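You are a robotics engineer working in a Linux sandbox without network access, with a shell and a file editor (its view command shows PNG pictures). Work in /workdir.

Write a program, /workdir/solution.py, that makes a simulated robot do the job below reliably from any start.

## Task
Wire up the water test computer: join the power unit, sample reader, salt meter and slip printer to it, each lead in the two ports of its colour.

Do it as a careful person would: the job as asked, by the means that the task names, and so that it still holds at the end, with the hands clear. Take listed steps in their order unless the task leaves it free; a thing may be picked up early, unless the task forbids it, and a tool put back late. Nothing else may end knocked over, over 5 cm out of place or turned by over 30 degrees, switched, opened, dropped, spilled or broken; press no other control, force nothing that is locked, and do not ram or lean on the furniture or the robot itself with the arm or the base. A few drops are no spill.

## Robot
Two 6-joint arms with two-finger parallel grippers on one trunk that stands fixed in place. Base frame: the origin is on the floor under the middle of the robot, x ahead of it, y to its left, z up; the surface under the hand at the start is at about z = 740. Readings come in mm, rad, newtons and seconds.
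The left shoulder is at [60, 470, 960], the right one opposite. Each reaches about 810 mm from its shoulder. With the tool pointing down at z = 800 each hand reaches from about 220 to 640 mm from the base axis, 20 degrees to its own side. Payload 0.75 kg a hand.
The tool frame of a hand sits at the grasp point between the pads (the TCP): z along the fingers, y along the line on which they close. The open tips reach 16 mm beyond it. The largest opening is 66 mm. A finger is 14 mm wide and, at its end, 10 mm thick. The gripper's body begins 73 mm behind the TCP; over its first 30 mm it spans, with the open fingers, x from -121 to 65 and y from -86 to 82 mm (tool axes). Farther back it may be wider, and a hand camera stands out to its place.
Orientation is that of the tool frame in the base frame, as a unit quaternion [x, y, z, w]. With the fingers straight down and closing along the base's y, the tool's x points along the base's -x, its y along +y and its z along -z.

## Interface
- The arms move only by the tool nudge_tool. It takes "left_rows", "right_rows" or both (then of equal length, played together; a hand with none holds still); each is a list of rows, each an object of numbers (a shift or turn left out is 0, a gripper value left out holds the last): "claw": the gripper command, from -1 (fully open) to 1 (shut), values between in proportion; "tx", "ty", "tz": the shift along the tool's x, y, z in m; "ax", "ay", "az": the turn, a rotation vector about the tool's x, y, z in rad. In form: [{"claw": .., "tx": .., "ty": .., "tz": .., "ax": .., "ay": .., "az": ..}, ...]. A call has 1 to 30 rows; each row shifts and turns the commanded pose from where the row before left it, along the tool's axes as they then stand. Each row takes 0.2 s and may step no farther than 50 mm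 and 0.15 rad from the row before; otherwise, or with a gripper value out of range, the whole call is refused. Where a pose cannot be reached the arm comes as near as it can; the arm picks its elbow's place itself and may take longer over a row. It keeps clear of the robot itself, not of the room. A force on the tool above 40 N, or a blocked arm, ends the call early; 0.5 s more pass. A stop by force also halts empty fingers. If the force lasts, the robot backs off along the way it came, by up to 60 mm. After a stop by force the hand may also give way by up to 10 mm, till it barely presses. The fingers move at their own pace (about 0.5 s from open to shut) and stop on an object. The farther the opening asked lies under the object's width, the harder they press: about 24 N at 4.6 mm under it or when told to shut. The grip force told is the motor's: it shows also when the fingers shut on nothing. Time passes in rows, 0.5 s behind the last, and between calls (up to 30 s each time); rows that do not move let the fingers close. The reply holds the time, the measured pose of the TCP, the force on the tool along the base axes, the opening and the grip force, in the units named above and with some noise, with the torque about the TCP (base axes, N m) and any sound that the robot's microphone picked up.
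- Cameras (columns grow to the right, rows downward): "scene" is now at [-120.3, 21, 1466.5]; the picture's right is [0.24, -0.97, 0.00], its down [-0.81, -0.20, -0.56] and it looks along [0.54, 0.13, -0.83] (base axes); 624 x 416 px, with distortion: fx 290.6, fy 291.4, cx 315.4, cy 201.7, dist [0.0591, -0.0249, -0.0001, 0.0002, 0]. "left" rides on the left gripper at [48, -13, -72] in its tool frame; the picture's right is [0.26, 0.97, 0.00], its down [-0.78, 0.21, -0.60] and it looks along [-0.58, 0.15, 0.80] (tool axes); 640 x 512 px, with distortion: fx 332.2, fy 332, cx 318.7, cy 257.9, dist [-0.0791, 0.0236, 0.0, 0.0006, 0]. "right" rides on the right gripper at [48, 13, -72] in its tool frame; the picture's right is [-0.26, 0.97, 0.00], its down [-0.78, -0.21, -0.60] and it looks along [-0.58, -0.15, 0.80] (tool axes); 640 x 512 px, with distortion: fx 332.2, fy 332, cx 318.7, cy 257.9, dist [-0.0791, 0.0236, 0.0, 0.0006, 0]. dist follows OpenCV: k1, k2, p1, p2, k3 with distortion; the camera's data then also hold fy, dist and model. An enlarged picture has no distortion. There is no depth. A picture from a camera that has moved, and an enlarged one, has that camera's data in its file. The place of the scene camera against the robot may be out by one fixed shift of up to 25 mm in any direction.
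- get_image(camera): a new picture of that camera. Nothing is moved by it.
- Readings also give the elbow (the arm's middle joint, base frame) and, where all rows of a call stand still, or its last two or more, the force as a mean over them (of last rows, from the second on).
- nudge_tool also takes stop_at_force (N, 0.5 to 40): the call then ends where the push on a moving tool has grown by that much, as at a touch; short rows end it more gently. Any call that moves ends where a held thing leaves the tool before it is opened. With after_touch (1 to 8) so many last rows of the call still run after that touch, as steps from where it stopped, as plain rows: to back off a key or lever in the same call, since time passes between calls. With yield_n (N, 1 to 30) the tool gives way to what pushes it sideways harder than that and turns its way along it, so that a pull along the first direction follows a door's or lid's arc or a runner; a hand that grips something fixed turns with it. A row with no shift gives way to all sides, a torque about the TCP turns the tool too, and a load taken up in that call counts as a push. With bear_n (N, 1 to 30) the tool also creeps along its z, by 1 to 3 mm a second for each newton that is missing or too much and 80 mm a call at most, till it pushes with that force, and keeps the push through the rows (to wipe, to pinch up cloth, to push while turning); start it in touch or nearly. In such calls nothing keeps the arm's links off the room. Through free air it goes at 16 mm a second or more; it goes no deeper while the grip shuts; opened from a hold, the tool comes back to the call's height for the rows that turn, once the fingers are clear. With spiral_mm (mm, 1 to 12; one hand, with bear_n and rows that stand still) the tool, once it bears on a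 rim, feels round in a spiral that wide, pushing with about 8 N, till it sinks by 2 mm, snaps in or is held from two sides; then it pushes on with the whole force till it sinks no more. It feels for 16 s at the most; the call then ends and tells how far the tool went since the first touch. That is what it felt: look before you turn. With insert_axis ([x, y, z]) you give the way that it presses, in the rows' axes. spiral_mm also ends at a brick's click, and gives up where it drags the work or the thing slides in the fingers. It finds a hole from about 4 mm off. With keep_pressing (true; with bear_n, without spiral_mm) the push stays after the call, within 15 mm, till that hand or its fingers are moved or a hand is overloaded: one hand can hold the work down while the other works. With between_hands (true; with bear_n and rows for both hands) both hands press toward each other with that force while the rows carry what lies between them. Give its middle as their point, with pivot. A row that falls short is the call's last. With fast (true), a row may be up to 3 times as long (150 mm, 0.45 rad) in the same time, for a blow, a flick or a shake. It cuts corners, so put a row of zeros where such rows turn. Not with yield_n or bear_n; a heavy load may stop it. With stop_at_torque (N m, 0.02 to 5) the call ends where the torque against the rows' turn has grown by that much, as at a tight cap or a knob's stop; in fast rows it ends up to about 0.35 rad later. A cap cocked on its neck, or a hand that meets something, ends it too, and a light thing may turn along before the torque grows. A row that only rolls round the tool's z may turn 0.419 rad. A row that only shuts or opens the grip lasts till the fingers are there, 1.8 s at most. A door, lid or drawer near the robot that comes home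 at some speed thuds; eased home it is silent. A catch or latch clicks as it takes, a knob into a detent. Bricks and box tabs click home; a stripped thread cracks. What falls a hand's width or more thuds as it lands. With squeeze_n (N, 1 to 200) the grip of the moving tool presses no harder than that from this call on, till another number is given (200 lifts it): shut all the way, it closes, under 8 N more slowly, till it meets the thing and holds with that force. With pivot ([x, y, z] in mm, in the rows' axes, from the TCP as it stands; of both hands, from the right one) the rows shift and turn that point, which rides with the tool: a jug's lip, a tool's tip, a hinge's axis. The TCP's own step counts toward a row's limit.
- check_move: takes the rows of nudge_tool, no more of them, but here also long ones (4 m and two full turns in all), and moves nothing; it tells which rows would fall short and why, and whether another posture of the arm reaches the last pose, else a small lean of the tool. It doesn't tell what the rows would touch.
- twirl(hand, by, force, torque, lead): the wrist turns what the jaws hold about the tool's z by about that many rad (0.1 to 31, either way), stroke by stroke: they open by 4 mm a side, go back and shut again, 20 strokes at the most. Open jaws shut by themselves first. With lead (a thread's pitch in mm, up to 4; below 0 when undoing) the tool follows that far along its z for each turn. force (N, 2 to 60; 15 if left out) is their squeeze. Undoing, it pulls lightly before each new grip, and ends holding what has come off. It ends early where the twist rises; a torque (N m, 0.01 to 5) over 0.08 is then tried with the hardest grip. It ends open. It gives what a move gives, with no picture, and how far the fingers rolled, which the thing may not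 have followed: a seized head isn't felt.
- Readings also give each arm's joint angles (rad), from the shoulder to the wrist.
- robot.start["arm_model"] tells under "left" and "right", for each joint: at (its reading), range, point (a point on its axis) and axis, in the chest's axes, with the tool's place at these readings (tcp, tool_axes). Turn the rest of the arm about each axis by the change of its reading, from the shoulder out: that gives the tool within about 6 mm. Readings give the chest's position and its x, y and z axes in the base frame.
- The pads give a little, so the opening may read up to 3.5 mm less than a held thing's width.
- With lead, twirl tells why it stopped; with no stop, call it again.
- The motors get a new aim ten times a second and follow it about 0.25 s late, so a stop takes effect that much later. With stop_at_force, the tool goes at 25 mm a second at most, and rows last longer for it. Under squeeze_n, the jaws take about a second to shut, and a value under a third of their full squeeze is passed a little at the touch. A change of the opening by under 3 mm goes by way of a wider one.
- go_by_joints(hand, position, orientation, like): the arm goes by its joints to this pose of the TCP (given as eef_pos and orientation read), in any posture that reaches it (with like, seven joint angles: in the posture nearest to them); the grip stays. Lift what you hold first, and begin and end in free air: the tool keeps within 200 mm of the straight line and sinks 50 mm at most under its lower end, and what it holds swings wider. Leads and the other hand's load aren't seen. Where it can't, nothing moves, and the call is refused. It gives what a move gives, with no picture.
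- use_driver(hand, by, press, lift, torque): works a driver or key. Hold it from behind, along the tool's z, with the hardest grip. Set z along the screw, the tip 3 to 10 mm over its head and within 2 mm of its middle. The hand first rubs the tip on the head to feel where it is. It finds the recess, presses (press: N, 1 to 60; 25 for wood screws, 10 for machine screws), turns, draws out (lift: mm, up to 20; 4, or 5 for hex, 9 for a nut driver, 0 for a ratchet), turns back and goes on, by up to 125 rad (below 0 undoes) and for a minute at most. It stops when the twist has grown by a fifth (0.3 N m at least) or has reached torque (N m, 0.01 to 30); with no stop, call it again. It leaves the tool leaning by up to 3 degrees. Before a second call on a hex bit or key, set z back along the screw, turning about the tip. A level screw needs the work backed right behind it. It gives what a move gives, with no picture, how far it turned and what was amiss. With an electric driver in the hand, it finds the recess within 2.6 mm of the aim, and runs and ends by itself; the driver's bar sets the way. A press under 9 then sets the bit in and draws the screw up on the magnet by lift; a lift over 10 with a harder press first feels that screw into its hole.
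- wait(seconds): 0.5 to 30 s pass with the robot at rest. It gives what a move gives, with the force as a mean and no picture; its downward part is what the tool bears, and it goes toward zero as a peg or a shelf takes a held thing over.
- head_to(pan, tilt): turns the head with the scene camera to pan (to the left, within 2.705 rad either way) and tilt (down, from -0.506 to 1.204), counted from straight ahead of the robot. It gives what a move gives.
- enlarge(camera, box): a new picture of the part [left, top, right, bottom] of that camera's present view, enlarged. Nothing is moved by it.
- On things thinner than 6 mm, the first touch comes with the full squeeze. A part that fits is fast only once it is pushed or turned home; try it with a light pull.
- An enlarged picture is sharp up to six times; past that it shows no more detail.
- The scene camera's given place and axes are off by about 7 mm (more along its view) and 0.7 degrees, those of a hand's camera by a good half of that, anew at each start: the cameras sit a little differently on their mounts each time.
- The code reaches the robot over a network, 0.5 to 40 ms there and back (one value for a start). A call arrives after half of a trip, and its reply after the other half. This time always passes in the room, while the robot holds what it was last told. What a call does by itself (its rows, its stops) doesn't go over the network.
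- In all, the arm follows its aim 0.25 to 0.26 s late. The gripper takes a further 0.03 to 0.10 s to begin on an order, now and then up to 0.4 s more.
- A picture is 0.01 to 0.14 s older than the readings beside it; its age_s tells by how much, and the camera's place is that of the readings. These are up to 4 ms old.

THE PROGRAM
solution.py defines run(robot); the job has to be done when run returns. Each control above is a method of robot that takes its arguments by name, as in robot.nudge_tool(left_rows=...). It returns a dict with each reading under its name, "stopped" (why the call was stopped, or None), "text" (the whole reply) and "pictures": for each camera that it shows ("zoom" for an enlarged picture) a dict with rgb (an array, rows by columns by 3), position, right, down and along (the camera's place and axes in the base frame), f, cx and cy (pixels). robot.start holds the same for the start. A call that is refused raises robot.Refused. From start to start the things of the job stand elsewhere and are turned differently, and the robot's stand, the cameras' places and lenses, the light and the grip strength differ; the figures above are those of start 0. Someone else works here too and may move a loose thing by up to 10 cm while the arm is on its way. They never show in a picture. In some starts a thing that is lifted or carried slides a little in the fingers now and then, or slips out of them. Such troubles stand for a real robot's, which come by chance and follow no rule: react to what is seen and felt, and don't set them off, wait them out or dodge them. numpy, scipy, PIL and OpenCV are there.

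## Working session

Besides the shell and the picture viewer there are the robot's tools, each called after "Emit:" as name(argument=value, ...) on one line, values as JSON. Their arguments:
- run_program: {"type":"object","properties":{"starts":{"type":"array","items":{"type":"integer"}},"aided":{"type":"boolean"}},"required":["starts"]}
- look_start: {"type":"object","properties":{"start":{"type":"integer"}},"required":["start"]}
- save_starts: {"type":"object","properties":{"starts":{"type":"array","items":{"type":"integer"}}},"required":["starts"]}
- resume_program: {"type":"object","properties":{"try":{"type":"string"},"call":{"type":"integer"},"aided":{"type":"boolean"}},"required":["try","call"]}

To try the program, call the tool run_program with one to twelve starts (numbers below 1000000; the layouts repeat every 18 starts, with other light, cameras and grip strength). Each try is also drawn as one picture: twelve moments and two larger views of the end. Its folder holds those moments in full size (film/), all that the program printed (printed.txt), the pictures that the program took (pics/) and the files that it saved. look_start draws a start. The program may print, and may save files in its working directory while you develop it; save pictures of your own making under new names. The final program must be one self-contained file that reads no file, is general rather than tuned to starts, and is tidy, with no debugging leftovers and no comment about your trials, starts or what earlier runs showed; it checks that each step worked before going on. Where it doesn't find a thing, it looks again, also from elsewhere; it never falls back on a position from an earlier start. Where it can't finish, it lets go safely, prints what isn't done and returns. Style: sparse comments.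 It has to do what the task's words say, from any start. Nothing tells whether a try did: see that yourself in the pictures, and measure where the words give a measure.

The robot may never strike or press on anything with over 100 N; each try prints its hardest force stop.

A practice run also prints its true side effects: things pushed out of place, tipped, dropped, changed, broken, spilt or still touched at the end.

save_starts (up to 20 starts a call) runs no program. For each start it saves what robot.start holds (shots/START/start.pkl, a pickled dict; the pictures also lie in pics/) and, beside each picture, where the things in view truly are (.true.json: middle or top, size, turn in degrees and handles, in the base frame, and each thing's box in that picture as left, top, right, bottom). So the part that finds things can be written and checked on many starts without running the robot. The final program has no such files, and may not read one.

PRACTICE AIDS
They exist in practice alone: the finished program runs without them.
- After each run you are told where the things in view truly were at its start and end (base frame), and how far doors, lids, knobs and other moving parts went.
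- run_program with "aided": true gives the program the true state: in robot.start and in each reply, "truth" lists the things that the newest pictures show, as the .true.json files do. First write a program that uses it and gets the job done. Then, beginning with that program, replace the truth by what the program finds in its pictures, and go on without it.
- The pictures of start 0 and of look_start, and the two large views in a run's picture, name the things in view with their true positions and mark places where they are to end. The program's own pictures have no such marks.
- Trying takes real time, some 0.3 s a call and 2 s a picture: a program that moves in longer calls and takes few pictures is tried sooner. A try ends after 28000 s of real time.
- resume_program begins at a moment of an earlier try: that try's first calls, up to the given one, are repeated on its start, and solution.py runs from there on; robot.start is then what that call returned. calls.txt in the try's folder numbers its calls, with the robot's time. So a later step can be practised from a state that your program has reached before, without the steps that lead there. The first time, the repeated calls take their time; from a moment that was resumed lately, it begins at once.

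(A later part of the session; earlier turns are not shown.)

```bash
cd /workdir && cat src/c_arm.py src/d_bench.py
```

```text
PARK = (290, 480, 980)
CRUISE, HIGH, OVERHEAD, LANE = 818.0, 965.0, 885.0, 65.0


class Arm:
    """One arm: kinematics, moves that allow for the joints' friction, and its camera."""

    def __init__(self, robot, side):
        self.robot, self.side = robot, side
        self.sign = 1 if side == "left" else -1
        model, chest = robot.start["arm_model"][side], np.array(robot.start["chest position"])
        self.used = [i for i, axis in enumerate(model["axis"]) if np.any(axis)]
        self.zero, self.limits, self.axes, self.points = (
            np.array(model[key], float)[self.used] for key in ("at", "range", "axis", "point"))
        self.axes, self.points = unit(self.axes), self.points + chest
        self.zero_tool = pose(model["tcp"] + chest, Rotation.from_matrix(np.transpose(model["tool_axes"])).as_matrix())
        self.links = np.linalg.norm(np.diff([*self.points[[1, 2, 4]], self.zero_tool[:3, 3]], axis=0), axis=1)
        self.lens = robot.start["pictures"][side]
        self.mount = None
        # From the scene camera's frame to the frame of this arm's readings.
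        self.frame = np.eye(4)
        self.front = np.inf
        self.held, self.snapped = None, False
        self.read(robot.start)
        self.command = self.tool

    def forward(self, joints):
        T, axes, points = np.eye(4), [], []
        for axis, point, angle in zip(self.axes, self.points, joints - self.zero):
            axes.append(T[:3, :3] @ axis)
            points.append(apply(T, point))
            R = cv2.Rodrigues(axis * angle)[0]
            T = T @ pose(point - R @ point, R)
        T = T @ self.zero_tool
        return T, np.vstack([np.cross(axes, T[:3, 3] - points).T, np.transpose(axes)])

    def solve(self, target, seed=None):
        """Joint angles for a tool pose, and by how many mm they miss it."""
        joints = np.array(self.joints if seed is None else seed, float)
        weight = np.repeat([1, 200], 3)
        for _ in range(40):
            T, J = self.forward(joints)
            miss = np.r_[target[:3, 3] - T[:3, 3], cv2.Rodrigues(target[:3, :3] @ T[:3, :3].T)[0].ravel()] * weight
            if np.linalg.norm(miss) < 0.01:
                break
            J = J * weight[:, None]
            step = J.T @ np.linalg.solve(J @ J.T + 9 * np.eye(6), miss)
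            joints = np.clip(joints + step * min(1, 0.4 / np.abs(step).max()), *self.limits.T)
        return joints, np.linalg.norm(miss)

    def stretch(self, tools):
        """The wrist's distance from the shoulder, as a share of the most that it can be."""
        wrist = tools[..., :3, 3] - self.links[2] * tools[..., :3, 2]
        return np.linalg.norm(wrist - self.points[1], axis=-1) / self.links[:2].sum()

    def strain(self, tools):
        """How awkward these tool poses are for the joints and for the plate that the arms stand on."""
        upper, fore, hand = self.links
        along = tools[:, :3, 2]
        way = tools[:, :3, 3] - hand * along - self.points[1]
        span, out = np.linalg.norm(way, axis=1), unit(way * [1, 1, 0])
        slope = np.arcsin(way[:, 2] / span) - np.arccos(np.clip((span ** 2 + fore ** 2 - upper ** 2) / (2 * span * fore), -1, 1))
        outward, sideways = np.sum(along * out, 1), np.abs(np.cross(out, along)[:, 2])
        ahead = outward * np.cos(slope) + along[:, 2] * np.sin(slope)
        bend = outward * np.sin(slope) - along[:, 2] * np.cos(slope)
        yaw = wrap(heading(tools) + 180)
        roll = np.maximum(np.abs(yaw - np.degrees(np.arctan2(out[:, 1], out[:, 0]))), np.abs(yaw) + 20)
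        body = apply(tools, HAND)
        plate = np.minimum(PLATE_FRONT + 9 - body[..., 0], PLATE_TOP - body[..., 2]).max(1)
        plate = np.maximum(plate, PLATE_FRONT + 9 - apply(tools, fingers(62))[..., 0].min(1))
        return (excess((self.stretch(tools) - 0.92) / 0.018) + excess((0.3 - bend - 0.5 * sideways) / 0.08)
                + excess((-0.2 - ahead) / 0.06) + excess((roll - 105) / 14) + excess(plate / 5))

    def read(self, reply):
        self.tool = pose(reply[self.side + "_eef_pos"], Rotation.from_quat(reply[self.side + "_orientation"]).as_matrix())
        self.width, self.force = reply[self.side + "_width"], np.array(reply[self.side + "_ft_force"])
        self.joints = self.solve(self.tool, np.array(reply[self.side + "_joint angles"])[self.used])[0]

    def lead(self):
        """How far each joint's command is ahead of the joint."""
        return self.solve(self.command)[0] - self.joints

    def band(self, tool):
        """The leads (falling, rising) within which friction keeps each joint still."""
        reach = np.linalg.norm(tool[:2, 3] - self.points[1, :2])
        return np.array([[-3, -13 - 0.032 * reach, -8, -2.7, -5, -3], [3, 7, 6, 2.7, 5, 3]]) / 1000

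    def rows(self, path, pace=25.0):
        rows, last = [], self.command
        for target in path:
            start, swing = last, to_vector(inv(last) @ target)[3:]
            way = target[:3, 3] - start[:3, 3]
            count = int(max(np.linalg.norm(way) / pace, np.linalg.norm(swing) / max(0.12, pace / 400))) + 1
            for share in np.arange(1, count + 1) / count:
                now = pose(start[:3, 3] + share * way, start[:3, :3] @ Rotation.from_rotvec(share * swing).as_matrix())
                step = to_vector(inv(last) @ now) / [1000, 1000, 1000, 1, 1, 1]
                rows.append(dict(zip(("tx", "ty", "tz", "ax", "ay", "az"), step.tolist())))
                last = now
        return rows

    def can_follow(self, path):
        try:
            return "fall short" not in self.robot.check_move(**{self.side + "_rows": self.rows(path, 250)[:30]})["text"]
        except self.robot.Refused:
            return False

    def send(self, rows, **options):
        try:
            reply = self.robot.nudge_tool(**{self.side + "_rows": rows}, **options)
        except self.robot.Refused as refusal:
            raise Trouble(f"the {self.side} arm refused a move: {refusal}")
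        self.read(reply)
        self.snapped |= "snap" in "".join(line for line in reply["text"].splitlines() if "heard" in line)
        if reply["stopped"] or "commanded pose" in reply["text"]:
            self.command = self.tool
        if self.held is not None and self.width < 11:
            self.held = None
            raise Trouble("the plug slipped out of the fingers")
        return reply["stopped"]

    def drive(self, path, pace=25.0, opening=None, rest=0):
        """Commands these poses in turn, as they are."""
        rows = self.rows(path, pace) + [{}] * rest
        if opening is not None:
            rows[0]["claw"] = 1 - opening / 33
        self.command = path[-1]
        for first in range(0, len(rows), 30):
            stopped = self.send(rows[first:first + 30])
            if stopped:
                raise Trouble(f"the {self.side} arm was stopped: {stopped}")

    def move(self, *targets, pace=25.0, opening=None, rest=0, free=True):
        """Moves through these poses, commanding each joint beyond its goal by its friction band."""
        path, goal, lead = [], self.joints, self.lead()
        for target in targets:
            before, goal = goal, self.solve(target, goal)[0]
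            band = self.band(target)
            lead = np.where(np.abs(goal - before) < 0.0008, np.clip(lead, *band), np.where(goal > before, band[1], band[0]))
            path.append(target @ inv(self.forward(goal)[0]) @ self.forward(goal + lead)[0])
        self.drive(path, pace, opening, rest)
        if distance(self.tool, targets[-1]) > 30:
            self.command = self.tool
            raise Trouble(f"the {self.side} arm fell short")
        if free:
            # The true command is never told; what the joints did shows where it must be.
            lead, way = self.lead(), self.joints - before
            moved = (np.abs(way) > 0.003) & (way * (goal - before) > 0)
            likely = np.where(moved, np.where(way > 0, band[1], band[0]), np.clip(lead, *band))
            self.command = (self.command @ inv(self.forward(self.joints + lead)[0])
                            @ self.forward(self.joints + lead + 0.75 * (likely - lead))[0])

    def above(self, T, height):
        """The pose raised to this height, or as far toward it as is easy for the arm."""
        poses = np.array([raised(T, max(0, z - T[2, 3])) for z in np.linspace(CRUISE, height, 8)])
        strain = self.strain(poses)
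        return poses[np.flatnonzero(strain < strain[0] + 2)[-1]]

    def travel(self, target, opening=None, height=CRUISE):
        """Goes there at a height that clears the leads, and along a lane that clears the devices."""
        ends = [self.above(T, height) for T in (self.tool, target)]
        lane = []
        if abs(target[1, 3] - self.tool[1, 3]) > 25:
            for T in ends:
                T = shift(min(0, self.front - LANE - T[0, 3])) @ T
                body = apply(T, HAND)
                lane.append(raised(T, np.max(OVERHEAD - body[body[:, 0] > self.front - 10, 2], initial=0)))
        path = [self.tool]
        for T in (ends[0], *lane, ends[1]):
            if min(distance(T, path[-1]), distance(T, target)) > 4:
                path.append(T)
        self.move(*path[1:], target, pace=35, opening=opening)

    def park(self):
        home = pose(np.multiply(PARK, (1, self.sign, 1))) @ hand_axes(0, 0)
        if distance(self.tool, home) > 25:
            self.travel(home)

    def grip(self, opening):
        if opening:
            self.held = None
        return self.send([{"claw": 1 - opening / 33}])

    def picture(self, box):
        return self.robot.enlarge(camera=self.side, box=[int(v) for v in box])["pictures"]["zoom"]

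    def calibrate(self):
        """Finds where the camera truly sits from how it sees the fingers against the table."""
        best = -1
        for yaw in (0, -45, 45):
            self.move(pose((330, 200 * self.sign, 905)) @ hand_axes(yaw, -10), pace=40, opening=34)
            shots = []
            for opening in (34, 66):
                self.grip(opening)
                view = View(self.picture((120, 80, 520, 400)))
                view.camera = inv(self.tool) @ view.given
                shots.append((view, self.width))
            mount, support = fit_mount(shots)
            note("calibration", self.side, support, to_vector(inv(view.camera) @ mount))
            if support > best:
                best, self.mount = support, mount
            if best > 0.85:
                return

    def look(self, point, radius):
        """A view round this point, so many mm to each side, with the fingers masked."""
        c = apply(inv(self.tool @ self.mount), point)
        size = np.array(self.lens["rgb"].shape[1::-1])
        scale = self.lens["f"] / max(c[2], 30)
        half = size / 2 * np.clip(2 * radius * scale / size[1], 1 / 6, 1)
        middle = np.clip(c[:2] * scale + [self.lens["cx"], self.lens["cy"]], half, size - half)
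        view = View(self.picture(np.r_[middle - half, middle + half]), self.tool @ self.mount)
        view.hide_fingers(self.tool, self.width)
        return view


LEAD, SIDE_ROOM, PENNED = 440.0, 55.0, 40.0
# How far before the devices a plug still lies safely on the table.
DEEPEST = 225.0


class Port:
    def __init__(self, colour, place):
        self.colour, self.place = colour, place
        self.on_computer = self.filled = False
        self.failures = self.relays = self.waits = 0
        self.plug = self.insertion = None
        self.last_plug = place

    def __str__(self):
        return f"the {self.colour} port of the {'computer' if self.on_computer else DEVICES[self.colour]}"


class Bench:
    """What the cameras show of ports and leads, in the scene camera's frame."""

    def __init__(self, robot, arms):
        self.robot, self.arms = robot, arms
        self.ports, self.views, self.loose = [], [], {}
        # What the hand cameras saw from close by: (colour, pose, whether a plug lay there).
        self.sightings = []

    def ports_of(self, colour):
        return sorted((p for p in self.ports if p.colour == colour), key=lambda p: p.place[1, 3])

    def depth(self, points):
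        """How far behind the devices' faces these points lie."""
        xs, ys = np.transpose([p.place[:2, 3] for p in self.ports])
        return points[..., 0] - xs[np.argmin(np.abs(points[..., 1:2] - ys), -1)]

    def on_table(self, points):
        ys, depth = [p.place[1, 3] for p in self.ports], self.depth(points)
        return (depth < -18) & (depth > -360) & (points[..., 1] > min(ys) - 170) & (points[..., 1] < max(ys) + 200)

    def intrusion(self, ports, points):
        """By how many mm a plug lying at these points is in the way of leads in these ports."""
        worst = np.full(points.shape[:-1], -SIDE_ROOM)
        for colour in {p.colour for p in ports}:
            ends = np.array([p.place[:2, 3] for p in ports if p.colour == colour])
            (x, y), half = ends.mean(0), np.ptp(ends[:, 1]) / 2
            aside = np.abs(points[..., 1] - y)
            # A lead that is in at both ends hangs as half an ellipse.
            bow = (2 * LEAD / np.pi - half) * np.sqrt(np.maximum(1 - (aside / (half + 45)) ** 2, 0)) * (half > 0)
            worst = np.maximum(worst, np.minimum(half + SIDE_ROOM - aside, 85 + np.maximum(bow, 80) - x + points[..., 0]))
        return worst

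    def hemming(self, point):
        """By how many mm a plug lying there is within the reach of finished leads."""
        return self.intrusion([port for port in self.ports if all(p.filled for p in self.ports_of(port.colour))], point)

    def crowding(self, tools):
        """How close the hand comes to table, devices and seated plugs in these tool poses."""
        body = apply(tools, HAND)
        room = body[..., 2] - TABLE - 12
        for port in self.ports:
            x, y = np.moveaxis(body[..., :2] - port.place[:2, 3], -1, 0)
            half, top = (50, COMPUTER_TOP) if port.on_computer else (80, DEVICE_TOP[port.colour])
            top = np.where(port.on_computer & (x > 95), 1020, np.minimum(top, 845 + x))
            room = np.where((np.abs(y) < half) & (x > -10), np.minimum(room, body[..., 2] - top), room)
            if port.filled:
                room = np.where((np.abs(y) < 32) & (x > -55), np.minimum(room, body[..., 2] - 785), room)
        return excess((15 - room.min(1)) / 5) + excess((self.depth(apply(tools, fingers(30))).max(1) + 8) / 2.5)

    def scene_views(self, x, ys=(390, 30, -330), half=(84, 56)):
        for arm in self.arms:
            arm.park()
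        middles = self.scene.project([[x, y, TABLE] for y in ys])
        boxes = np.clip(np.hstack([middles - half, middles + half]), 0, np.tile(self.scene.size, 2))
        return [View(self.robot.enlarge(camera="scene", box=[int(v) for v in box])["pictures"]["zoom"]) for box in boxes]

    def hand_views(self, stands):
        """Views from above the table's near side, from each (sideways offset, tilt) of each arm."""
        views = []
        for arm in self.arms:
            for y, tilt in stands:
                arm.move(pose((285, y * arm.sign, 935)) @ hand_axes(0, tilt), pace=45, opening=66)
                views.append(arm.look(arm.tool[:3, 3], 500))
                views[-1].camera = inv(arm.frame) @ views[-1].camera
                views[-1].hide_plate(30)
            arm.park()
        return views

    def find_ports(self):
        found, views = {}, []
        for attempt in range(4):
            if attempt < 3:
                self.robot.head_to(pan=0.03 + 0.05 * attempt, tilt=0.95 - 0.04 * attempt)
                self.scene = View(self.robot.get_image(camera="scene")["pictures"]["scene"])
                views += self.scene_views(520) if attempt == 0 else self.scene_views(540, range(-450, 600, 200), (60, 40))
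            else:
                views += self.hand_views(((400, 0), (200, 0)))
            found = {c: distinct([f for view in views for f in search_ports(view, c) if f[0] > 0.85], 70) for c in COLOURS}
            if all(len(pair) >= 2 for pair in found.values()):
                break
        self.ports = [Port(c, place) for c, pair in found.items() if len(pair) >= 2 for _, place in pair[:2]]
        if not self.ports:
            raise Trouble("no pair of ports was found")
        middle = np.median([p.place[1, 3] for p in self.ports])
        for colour in {p.colour for p in self.ports}:
            min(self.ports_of(colour), key=lambda p: abs(p.place[1, 3] - middle)).on_computer = True
        self.set_lanes()
        note("ports", [p.place for p in self.ports])

    def set_lanes(self):
        for arm in self.arms:
            arm.front = min(p.place[0, 3] for p in self.ports) + arm.frame[0, 3]

    def check_ports(self):
        """Follows ports that have moved, and notices plugs that have come out."""
        for colour in COLOURS:
            free = distinct([f for view in self.views for f in search_ports(view, colour)], 30)
            for port in self.ports_of(colour):
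                score, place = max((f for f in free if distance(f[1], port.place) < 125), key=lambda f: f[0], default=(0, None))
                if port.filled and score > 0.96: note("filled port scores", str(port), score)
                if score > 1.1:
                    if port.filled: note("CAME OUT", str(port))
                    port.filled = False
                    if distance(place, port.place) > 6:
                        note("PORT MOVED", str(port), place)
                        port.place = pose(place[:3, 3], port.place[:3, :3])

    def find_plugs(self, views, colour):
        seated = [p.place[:3, 3] for p in self.ports_of(colour) if p.filled]
        allowed = lambda p: self.on_table(p) and all(np.linalg.norm(p - end) < 560 for end in seated)
        astray = lambda plug: max(min(distance(plug, p.place) for p in self.ports_of(colour)) - 300, 0) / 1000
        found = distinct([(score - astray(plug), plug) for view in views for score, plug in search_plugs(view, colour, allowed)], 28)
        for seen_colour, seen, there in self.sightings:
            for k, (score, plug) in enumerate(found):
                if seen_colour == colour and distance(seen, plug) < 20:
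                    found[k] = (max(score, 0.75), seen) if there else (score - 0.2, plug)
        return sorted(found, key=lambda f: -f[0])

    def verify(self, colour, plug):
        """Has a hand camera look at what may be a plug."""
        self.sightings.append((colour, plug, False))
        view = self.view_of(plug[:3, 3], 110)
        view.hide_plate(30)
        found = search_plugs(view, colour, lambda p: np.linalg.norm(p - plug[:3, 3]) < 55)
        note("verify", colour, plug, found[:2])
        if found and found[0][0] > 0.52:
            self.sightings[-1] = colour, pose(plug[:3, 3], found[0][1][:3, :3]), True

    def survey(self):
        """Looks the bench over; where plugs are missing, the hands look too."""
        self.views = self.scene_views(np.median([p.place[0, 3] for p in self.ports]) - 105)
        for view in self.views:
            view.hide_plate(-12)
        self.check_ports()
        self.set_lanes()
        extra = []
        for colour in COLOURS:
            wanted = sum(not p.filled for p in self.ports_of(colour))
            found = self.find_plugs(self.views, colour) if wanted else []
            for score, plug in found[:wanted + 1]:
                known = any(c == colour and distance(seen, plug) < 20 for c, seen, _ in self.sightings)
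                if score <= 0.7 and not known and sum(s > 0.7 for s, _ in found) < wanted:
                    self.verify(colour, plug)
                    found = self.find_plugs(self.views, colour)
            if sum(score > 0.7 for score, _ in found) < wanted:
                extra = extra or self.hand_views(((400, -25), (140, -25)))
                found = self.find_plugs(self.views + extra, colour)
            if wanted: note("loose", colour, found[:3])
            self.loose[colour] = [plug for score, plug in found[:wanted] if score > 0.5]

    def strain(self, arm, tools):
        """How awkward these tool poses are; beyond AWKWARD they are not to be tried."""
        tools = np.reshape(tools, (-1, 4, 4))
        return arm.strain(arm.frame @ tools) + self.crowding(tools)

    def view_of(self, point, radius=500):
        """A hand camera's view that has this point of the table clear of the fingers and of the plate."""
        stands = []
        for arm, yaw, tilt, away in itertools.product(self.arms, range(-60, 61, 20), range(-55, -14, 10), (220, 260, 300)):
            axes = hand_axes(yaw, tilt)
            tool = pose(point - apply(axes @ arm.mount, away * unit(np.array([0, -0.42, 1])))) @ axes
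            x, _, z = (tool @ arm.mount)[:3, 3]
            nearest = x - (x - PLATE_FRONT) * (z - TABLE) / (z - PLATE_UNDERSIDE)
            cost = 3 * self.strain(arm, tool)[0] + excess((nearest + 70 - point[0]) / 15) + (300 - away) / 40 + abs(yaw) / 60
            stands.append((cost, arm, arm.frame @ tool))
        stands.sort(key=lambda stand: stand[0])
        for cost, arm, tool in stands[:10]:
            if arm.can_follow([tool]):
                note("stand", point, cost, arm.side, tool, np.degrees(np.arcsin(np.hypot(*tool[:2, 2]))))
                arm.move(tool, pace=45, opening=66)
                view = arm.look(apply(arm.frame, point), radius)
                view.camera = inv(arm.frame) @ view.camera
                arm.park()
                return view
        raise Trouble("no hand camera reaches over the leads")

    def crossings(self, pair, plugs):
        """The upper colour at each crossing of two leads behind these plugs, the nearest to the plugs first."""
        bright, dark = sorted(pair, key=lambda colour: colour == "black")
        middle = np.mean([plug[:3, 3] for plug in plugs], 0)
        for back in (170, 90):
            view = self.view_of(np.mean([apply(plug, [-back, 0, 0]) for plug in plugs], 0))
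            gaps = search_gaps(view, bright, dark, self.on_table)
            found = [(dark, gap) for gap in gaps]
            found += [(bright, place) for place in search_crossings(view, bright, dark, self.on_table)
                      if all(np.linalg.norm(place - gap) > 35 for gap in gaps)]
            note("crossings", found)
            if found:
                break
        return [upper for upper, place in sorted(found, key=lambda f: np.linalg.norm(f[1] - middle))]

    def clear_spots(self, plug, colour):
        """Poses at which this plug could be laid down, how much is in the way at each, and over how much it would be swept."""
        seen = {c: np.max([table_map(view, view.likeness(c)) for view in self.views], 0) > 0.6 for c in COLOURS}
        x, y, _ = np.moveaxis(apply(inv(plug), MAP), -1, 0)
        own = seen.pop(colour) & ((np.abs(y) > 40 - 0.25 * x) | (x > 40))
        back = np.median([p.place[0, 3] for p in self.ports]) - MAP[..., 0]
        taken = np.any([own, *seen.values()], 0) & self.on_table(MAP) & (back < DEEPEST + 45)
        room = map_distance(taken)
        room_at = lambda points: sample_at(room, (points[..., 1::-1] - MAP[0, 0, 1::-1]) / MAP_STEP)
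        places = MAP[::8, ::12][back[::8, ::12] < DEEPEST] * [1, 1, 0] + [0, 0, TABLE + BODY[2]]
        places = places[(self.depth(places) < -65) & self.on_table(places + [0, 120, 0]) & self.on_table(places - [0, 120, 0])]
        # Other leads that the plug, or its lead behind it, would be swept over.
        ways = np.stack([np.linspace(apply(plug, [-back, 0, 0]), places - [0.3 * back, 0, 0], 60) for back in (0, 50, 100)], 1)
        over = np.any((room_at(ways) < 4) & (np.linalg.norm(ways - ways[0], axis=-1) > 12), 0).sum(0)
        spots = np.tile([turn(z=yaw) for yaw in range(-90, 91, 18)], (len(places), 1, 1, 1))
        spots[..., :3, 3] = places[:, None]
        over, spots = np.repeat(over, spots.shape[1]), spots.reshape(-1, 4, 4)
        along = apply(spots, np.array([[x, 0, 0] for x in (-16, -4, 8, 22)], float))
        return spots, excess((30 - room_at(along).min(1)) / 8) + (heading(spots) / 35) ** 2, over
```

```bash
cd /workdir && cat src/e_hands.py
```

```text
STAND_OFF = 50.0
HOME_GAP = 1.0
# Openings read on a plug that lies flat, and on one that lies on its side.
FLAT, ON_SIDE = (15.6, 18.0), (12.5, 15.6)
OPENING = 27
# Places along a plug at which to grip it, and the square mm of leads there that count as none.
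PLACES = np.arange(-23, 32, 2.0)
CLEAR = 10.0


def grasp_frame(tilt, flip=0):
    """The tool's pose in the plug's frame."""
    return shift(-1, 0, -2.5) @ hand_axes(flip, tilt) @ shift(z=-16)


def front_edge(grasp):
    """How far forward in the plug's frame the fingers reach, up to the height of a device."""
    return apply(grasp, [[-7, 0, 16], [-28, 0, -44]])[:, 0].max()


def register(bench, arm, near):
    """Ties the arm's frame to the scene camera's by looking at a free port near this y."""
    for port in sorted((p for p in bench.ports if not p.filled), key=lambda p: abs(p.place[1, 3] - near))[:3]:
        stands = [port.place @ shift(-95, 0, 35) @ hand_axes(0, tilt) for tilt in (20, 35)]
        costs = bench.strain(arm, stands)
        if costs.min() > AWKWARD:
            continue
        arm.travel(arm.frame @ stands[int(costs[0] > costs[1] + 2)], opening=66)
        guess = arm.frame @ port.place
        fit = fit_port(arm.look(guess[:3, 3], 70), port.colour, guess, 40, (30, 30, 30, 5, 5, 10))
        note("register", arm.side, fit.pose[:3, 3] - port.place[:3, 3], fit.support)
        if fit.support > 0.7:
            arm.frame = pose(fit.pose[:3, 3] - port.place[:3, 3])
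            port.place = pose(port.place[:3, 3]) @ turn(z=heading(fit.pose))
            return


class Pick:
    """Taking one plug. Poses are in the arm's frame."""

    def __init__(self, bench, arm, colour, guess, grasp):
        self.bench, self.arm, self.colour, self.plug, self.grasp = bench, arm, colour, guess, grasp
        self.limit = max(AWKWARD, self.strain(self.at())[0]) + AWKWARD / 2

    def at(self, x=-1, y=0, z=0):
        return self.plug @ shift(x + 1, y, z) @ self.grasp

    def lying(self):
        """The plug's pose in the scene camera's frame, which knows the table's height better."""
        return on_the_table(inv(self.arm.frame) @ self.plug)

    def strain(self, *tools):
        return self.bench.strain(self.arm, self.lying() @ inv(self.plug) @ np.array(tools))

    def reaches(self, *tools):
        return self.strain(*tools) < self.limit

    def sight(self):
        """Finds the plug from above, and tells how many square mm of leads are in the fingers' way along it."""
        bench, arm, guess = self.bench, self.arm, self.plug
        for radius in (70, 160):
            view = arm.look(guess[:3, 3], radius)
            near = lambda p: np.linalg.norm(p - guess[:3, 3]) < 0.7 * radius and bench.on_table(apply(inv(arm.frame), p))
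            found = [f for f in search_plugs(view, self.colour, near, guess) if f[0] > 0.5]
            if found:
                break
        else:
            bench.sightings.append((self.colour, self.lying(), False))
            raise Trouble(f"no {self.colour} plug lies where it was seen")
        score, plug = max(found, key=lambda f: f[0] - distance(f[1], guess) / 250)
        fit = fit_plug(view, self.colour, plug, (6, 6, 6, 4, 4, 10))
        self.plug = level(fit.pose) if fit.support > 0.4 else plug
        note("plug", self.colour, score, fit.support, to_vector(inv(guess) @ fit.pose))
        if distance(self.plug, guess) > 45 or abs(heading(inv(guess) @ self.plug)) > 70 or not self.reaches(self.at())[0]:
            bench.sightings.append((self.colour, self.lying(), True))
            raise Trouble(f"the {self.colour} plug lies otherwise than it seemed")
        shadow = lead_shadow(view, self.colour, self.plug)
        arm.move(self.at(z=24), opening=OPENING, rest=2)
        view = arm.look(self.plug[:3, 3], 42)
        fit = fit_plug(view, self.colour, self.plug, (3, 3, 3, 4, 5, 4))
        if fit.support > 0.4:
            self.plug = level(fit.pose)
        shadow = np.minimum(shadow, lead_shadow(view, self.colour, self.plug))
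        clutter = 13 * ndimage.uniform_filter1d(shadow.sum(1), 13, 0).max(1)
        note("plug2", to_vector(inv(self.plug) @ fit.pose), fit.support, "clutter", clutter[7:63:4].astype(int).tolist())
        return np.interp(PLACES, AROUND[:, 0, 0, 0], clutter)

    def close(self, x, y=0, z=0, wider=0):
        arm, target = self.arm, self.at(x, y, z)
        for opening in OPENING + wider + 2 * abs(y) + np.array([0, 12]):
            arm.move(self.at(x, y, 24), self.at(x, y, z + 4), opening=opening, rest=1)
            arm.move(target, rest=2)
            miss = arm.tool[:3, 3] - target[:3, 3]
            note("miss", miss)
            # A finger that lands on the plug stays 10 mm too high, one that meets the table less.
            if miss[2] < 8:
                break
        if np.any(np.abs(miss) > (2.2, 2.2, 1.3)):
            arm.move(raised(target, miss[2] * (miss[2] > 4)), rest=2)
        if arm.grip(0):
            arm.grip(opening)
            arm.move(self.at(x, y, 3))
            arm.grip(0)
        note("grip", x, y, arm.width)

    def hold(self):
        """The pads have centred the plug and squared it up."""
        off = to_vector(self.grasp @ inv(self.arm.tool) @ self.plug)
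        self.arm.held = inv(self.grasp) @ from_vector(off * [1, 0, 1, 0, 1, 0])

    def let_go(self):
        self.arm.grip(30)
        self.arm.move(raised(self.arm.tool, 55))
        self.arm.grip(62)

    def draw_back(self, x, veer=0):
        """Slides the gripped plug out from under what lies on it."""
        ends = [self.plug @ shift(-45 * share, 30 * veer * share) @ turn(z=-25 * veer * share) for share in (1, 0.7, 0.4)]
        tool = shift(x + 1, 0, 2) @ self.grasp
        self.plug = next((end for end in ends if self.reaches(end @ tool)[0]), self.plug)
        self.arm.move(self.plug @ tool, pace=10, free=False)

    def topple(self, side):
        """Pushes a plug that lies on its side over by its upper edge."""
        self.arm.grip(40)
        self.arm.move(self.at(z=7), rest=1)
        self.arm.move(self.at(y=28 * side, z=7), pace=6, free=False)
        self.arm.move(self.at(y=20 * side, z=10), self.at(z=55))
        self.arm.grip(62)

    def take(self, foremost, luck):
        arm, askew, lower, shunned = self.arm, 0, 0, np.zeros(len(PLACES))
        # Fingers that do not close square to the plug need more room and may hold it by its edges.
        skew, _, roll = np.abs(self.grasp[:3, 1])
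        arm.travel(self.at(z=55), opening=62)
        for attempt in range(7):
            clutter = self.sight()
            # Dragging near a finished lead could pull that lead out.
            hemming = self.bench.hemming(self.lying()[:3, 3])
            side, penned = (-1) ** (attempt + luck), hemming > PENNED
            cost = np.maximum(clutter - CLEAR, 0) + np.abs(PLACES + 3) / 8 + (4 + 100 * penned) * (PLACES < -7) + shunned
            best = np.argmin(cost + 1000 * ((PLACES > foremost) | ~self.reaches(*(self.at(x) for x in PLACES))))
            x = PLACES[best]
            self.close(x, 6 * side * askew, -lower, 24 * skew)
            flat, beset = FLAT[0] <= arm.width < FLAT[1] + 24 * skew + 12 * roll, clutter[best] > 3 * CLEAR
            askew = int(arm.width > FLAT[1] and clutter[best] < CLEAR)
            lower = min(lower + 3 * (arm.width < 3), 5)
            if flat and x >= -7 and (penned or not beset or attempt > 2):
                self.hold()
                self.bench.sightings = [s for s in self.bench.sightings if s[0] != self.colour or not s[2]]
                if clutter[PLACES > x].max() > 1.5 * CLEAR and not penned:
                    note("DRAW BACK")
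                    self.draw_back(x)
                return
            if x >= -7 and ON_SIDE[0] < arm.width < ON_SIDE[1]:
                note("TOPPLE")
                self.topple(side)
                continue
            if flat or hemming < 0 and arm.width > 3 and (arm.width < FLAT[1] or attempt > 1):
                note("TOW")
                self.draw_back(x, side * (beset or attempt > 1))
                shunned[:] = 0
            else:
                shunned += 12 * (np.abs(PLACES - x) < 5) * (arm.width > 3)
            self.let_go()
        raise Trouble(f"the fingers did not close cleanly on the {self.colour} plug")


def lay_down(arm, spot, height=CRUISE):
    target = arm.frame @ spot @ inv(arm.held)
    arm.travel(raised(target, 10), height=height)
    arm.move(raised(target, -1.5), pace=6, free=False)
    arm.drive([arm.tool])
    arm.grip(30)
    arm.move(raised(arm.tool, 40))


class Insertion:
    """Putting the held plug into a port. Places are those of the pin's tip in the port's frame."""

    # Deeper than this, the tip is in the hole and not on the face.
    ENTERED = 4.0

    def __init__(self, bench, arm, port, grasp):
        self.bench, self.arm, self.port, self.colour, self.grasp = bench, arm, port, port.colour, grasp
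        self.place = arm.frame @ port.place
        self.length = PIN[port.colour][0]
        self.pin = shift(BODY[0] + self.length)

    def at(self, x, y=0, z=0):
        return self.place @ shift(x, y, z) @ inv(self.arm.held @ self.pin)

    def tip(self):
        return (inv(self.place) @ self.arm.tool @ self.arm.held @ self.pin)[:3, 3]

    def find_port(self):
        """Looks for the port, which may have shifted and turned, from one stand after another."""
        arm, fits = self.arm, []
        for side, radius, reach in ((0, 50, 16), (15, 80, 28), (-15, 80, 28)):
            if side:
                arm.move(self.at(-STAND_OFF, side, -14))
            view = arm.look(self.place[:3, 3], radius)
            view.hide_plug(arm.tool @ arm.held, self.colour)
            for yaw in (0, -15, 15):
                fits.append(fit_port(view, self.colour, self.place @ turn(z=yaw), reach, (reach, reach, reach, 3, 3, 6)))
                note("port", to_vector(inv(self.place) @ fits[-1].pose), fits[-1].support, fits[-1].count)
                if fits[-1].support > 0.85 and fits[-1].count > 60:
                    return fits[-1].pose
        best = max(fits, key=lambda fit: fit.support * min(fit.count, 70))
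        if best.support < 0.55:
            raise Trouble(f"{self.port} is not where it was seen")
        return best.pose

    def approach(self, height):
        """From the stand-off, finds how the plug sits in the fingers and where the port is."""
        arm, port = self.arm, self.port
        arm.travel(self.at(-STAND_OFF, 0, -5), height=height)
        plug = arm.tool @ arm.held
        fit = fit_held(arm.look(plug[:3, 3], 36), self.colour, plug, search=True)
        note("held", to_vector(inv(plug) @ fit.pose), fit.support, fit.count)
        if fit.support > 0.45:
            arm.held = inv(arm.tool) @ fit.pose
        self.place = self.find_port()
        port.place = pose(port.place[:3, 3]) @ turn(z=heading(self.place))
        off = to_vector(self.grasp @ arm.held)
        strain = self.bench.strain(arm, port.place @ inv(level(self.place)) @ self.at(self.length))[0]
        askew = max(-off[2] / 7, abs(off[4]) / 0.3, front_edge(inv(arm.held)) / (BODY[0] - 2))
        note("front edge", front_edge(inv(arm.held)))
        if strain > (2 + port.failures) * AWKWARD or askew > 1 + port.failures / 4:
            raise Trouble(f"the {self.colour} plug sits badly in the fingers")

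    def sight(self):
        """Renews the places of plug and port from one picture of both."""
        arm, gap = self.arm, -self.tip()[0]
        view = arm.look(apply(self.place, [-16 - gap / 2, 0, 0]), 34 + gap / 2)
        plug = arm.tool @ arm.held
        fit = fit_held(view, self.colour, plug)
        if fit.support < 0.4:
            fit = fit_held(view, self.colour, plug, search=True)
        slid = distance(plug @ self.pin, fit.pose @ self.pin)
        note("held", to_vector(inv(plug) @ fit.pose), fit.support, fit.count, slid)
        if fit.support > 0.7 and slid > 1.2:
            arm.held = inv(arm.tool) @ fit.pose
        view.hide_plug(arm.tool @ arm.held, self.colour)
        fit = fit_port(view, self.colour, self.place, 5, (4, 4, 4, 2, 2, 2), 20)
        note("near", to_vector(inv(self.place) @ fit.pose), fit.support, fit.count, "tip", to_vector(inv(fit.pose) @ arm.tool @ arm.held @ self.pin))
        if fit.support > 0.55:
            self.place = fit.pose

    def push(self, x, y, z, pace=3):
        """A stretched arm's own friction may trip the force stop, which does no harm here."""
        try:
            self.arm.move(self.at(x, y, z), pace=pace, rest=2, free=False)
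        except Trouble:
            if self.arm.held is None:
                raise

    def enter(self, width):
        """Presses the pin lightly on the face and steers it round the mouth till it goes in."""
        trim, last = np.array([0, 0.4]), np.inf
        for step, aim in enumerate(np.vstack([np.zeros((3, 2)), width * ring(7)[[2, 4, 6, 1, 3, 5, 0]] * [1, 1.3]])):
            x, *across = self.tip()
            if x > min(self.length - 4, 6.5):
                return
            if x < max(self.ENTERED - 0.8, last + 0.3):
                trim = np.clip(0.7 * trim + 0.6 * (aim - across), -3, 3) if step else trim
                across = aim + trim
            self.push(max(x, 0.5) + min(3.4 + 0.3 * step, 5), *across)
            last = x
            note("enter", self.tip(), self.arm.force)

    def seat(self, tries=6):
        """Pushes on along the hole, harder and rocking at each stall, till the plug has snapped in and is home."""
        arm, stalls, after, line = self.arm, 0, 0, self.tip()[1:]
        while stalls < tries and after < 2:
            x, *across = self.tip()
            if x > self.length + 5 + 2 * arm.snapped or after and x > self.length + 2.5:
                break
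            if np.abs(across - line).max() > 4 and not arm.snapped:
                break
            after += arm.snapped
            y, z = across if arm.snapped else (across + line) / 2
            rock = (stalls > 1 and not arm.snapped) * (-1) ** stalls
            self.push(x + 4.8 + stalls * (0.5 if arm.snapped else 1.1), y + 0.6 * rock, z, pace=8)
            note("seat", self.tip(), arm.force, arm.snapped)
            stalls += self.tip()[0] < x + 1.0 and not arm.snapped

    def release(self):
        arm = self.arm
        self.port.filled = True
        arm.drive([arm.tool])
        arm.grip(30)
        arm.move(raised(arm.tool, 45))

    def run(self, height):
        arm = self.arm
        arm.snapped = False
        self.approach(height)
        for attempt in range(3):
            for x in (-22, -8, -1):
                arm.move(self.at(x, 0, 0.3), pace=8, rest=2)
                self.sight()
            self.enter(0.7 + 0.55 * attempt)
            self.sight()
            if self.tip()[0] > self.ENTERED and np.abs(self.tip()[1:]).max() < 4:
                self.seat()
            if arm.snapped:
                drift = self.place[:3, 3] - (arm.frame @ self.port.place)[:3, 3]
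                arm.frame = pose(np.clip(drift / 2, -3, 3)) @ arm.frame
                self.port.insertion = self
                return self.release()
            note("BACK OUT")
            self.push(-6, *self.tip()[1:])
        raise Trouble(f"the plug did not snap into {self.port}")

    def gap(self, back=0, height=50):
        """Looks from above how far the plug stands off the face, which may have shifted and turned; and how sure that is."""
        arm = self.arm
        for radius, reach, yaws in ((45, 10, [0]), (90, 45, range(-24, 25, 8)), (45, 10, [0, -5, 5])):
            plug = self.place @ shift(-BODY[0])
            stand = plug @ shift(-back) @ self.grasp
            arm.travel(raised(stand, 50), opening=62)
            if back:
                arm.move(raised(stand, height))
            view = arm.look(plug[:3, 3], radius)
            fits = [fit_seated(view, self.colour, self.place @ turn(z=yaw), reach) for yaw in yaws]
            rim, fit = max(fits, key=lambda pair: pair[0].support + pair[1].support)
            gap = -(inv(rim.pose) @ fit.pose)[0, 3] - BODY[0]
            note("inspect", str(self.port), "gap", gap, rim.support, rim.count, fit.support, to_vector(inv(self.place) @ rim.pose), to_vector(inv(rim.pose) @ fit.pose)[1:], height)
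            if rim.support > 0.7:
                self.place = pose(rim.pose[:3, 3]) @ turn(z=heading(rim.pose) - heading(self.place)) @ pose(axes=self.place[:3, :3])
            if rim.support > 0.8 and radius < 90:
                return gap, fit.support
        raise Trouble(f"{self.port} is not where it was")

    def inspect(self):
        """Looks whether the plug is still home. If not, presses it home, or takes it away if it hangs by its pin."""
        arm = self.arm
        for attempt in range(3):
            gap, support = self.gap()
            if gap < HOME_GAP + 0.5 * attempt or attempt == 2:
                return gap < HOME_GAP + 1
            self.gap(14, 18)
            hangs = gap > 4.5 and support < 0.45
            pick = Pick(self.bench, arm, self.colour, self.place @ shift(-BODY[0] - min(gap, 8)), self.grasp)
            pick.close(-3 + 2 * attempt, z=-9 if hangs else -3, wider=7)
            if not FLAT[0] <= arm.width < FLAT[1] + 0.5 + 4 * hangs:
                self.port.filled = arm.width > 3 or support > 0.5
                pick.let_go()
                if not self.port.filled:
                    return False
                continue
            self.port.filled = arm.snapped = False
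            pick.hold()
            if hangs:
                raise Trouble(f"the plug hung out of {self.port}")
            self.seat(3 + 3 * attempt)
            self.release()


def recover(bench, arm):
    """Lays down whatever is held, clear of the devices, and parks the arm."""
    try:
        if arm.held is not None:
            plug = inv(arm.frame) @ level(arm.tool @ arm.held)
            back = shift(min(0, -115 - bench.depth(plug[:3, 3])))
            arm.move(back @ arm.tool, pace=8)
            lay_down(arm, on_the_table(back @ plug))
    except Trouble:
        pass
    for _ in range(3):
        try:
            arm.grip(34)
            return arm.park()
        except Trouble:
            continue
```

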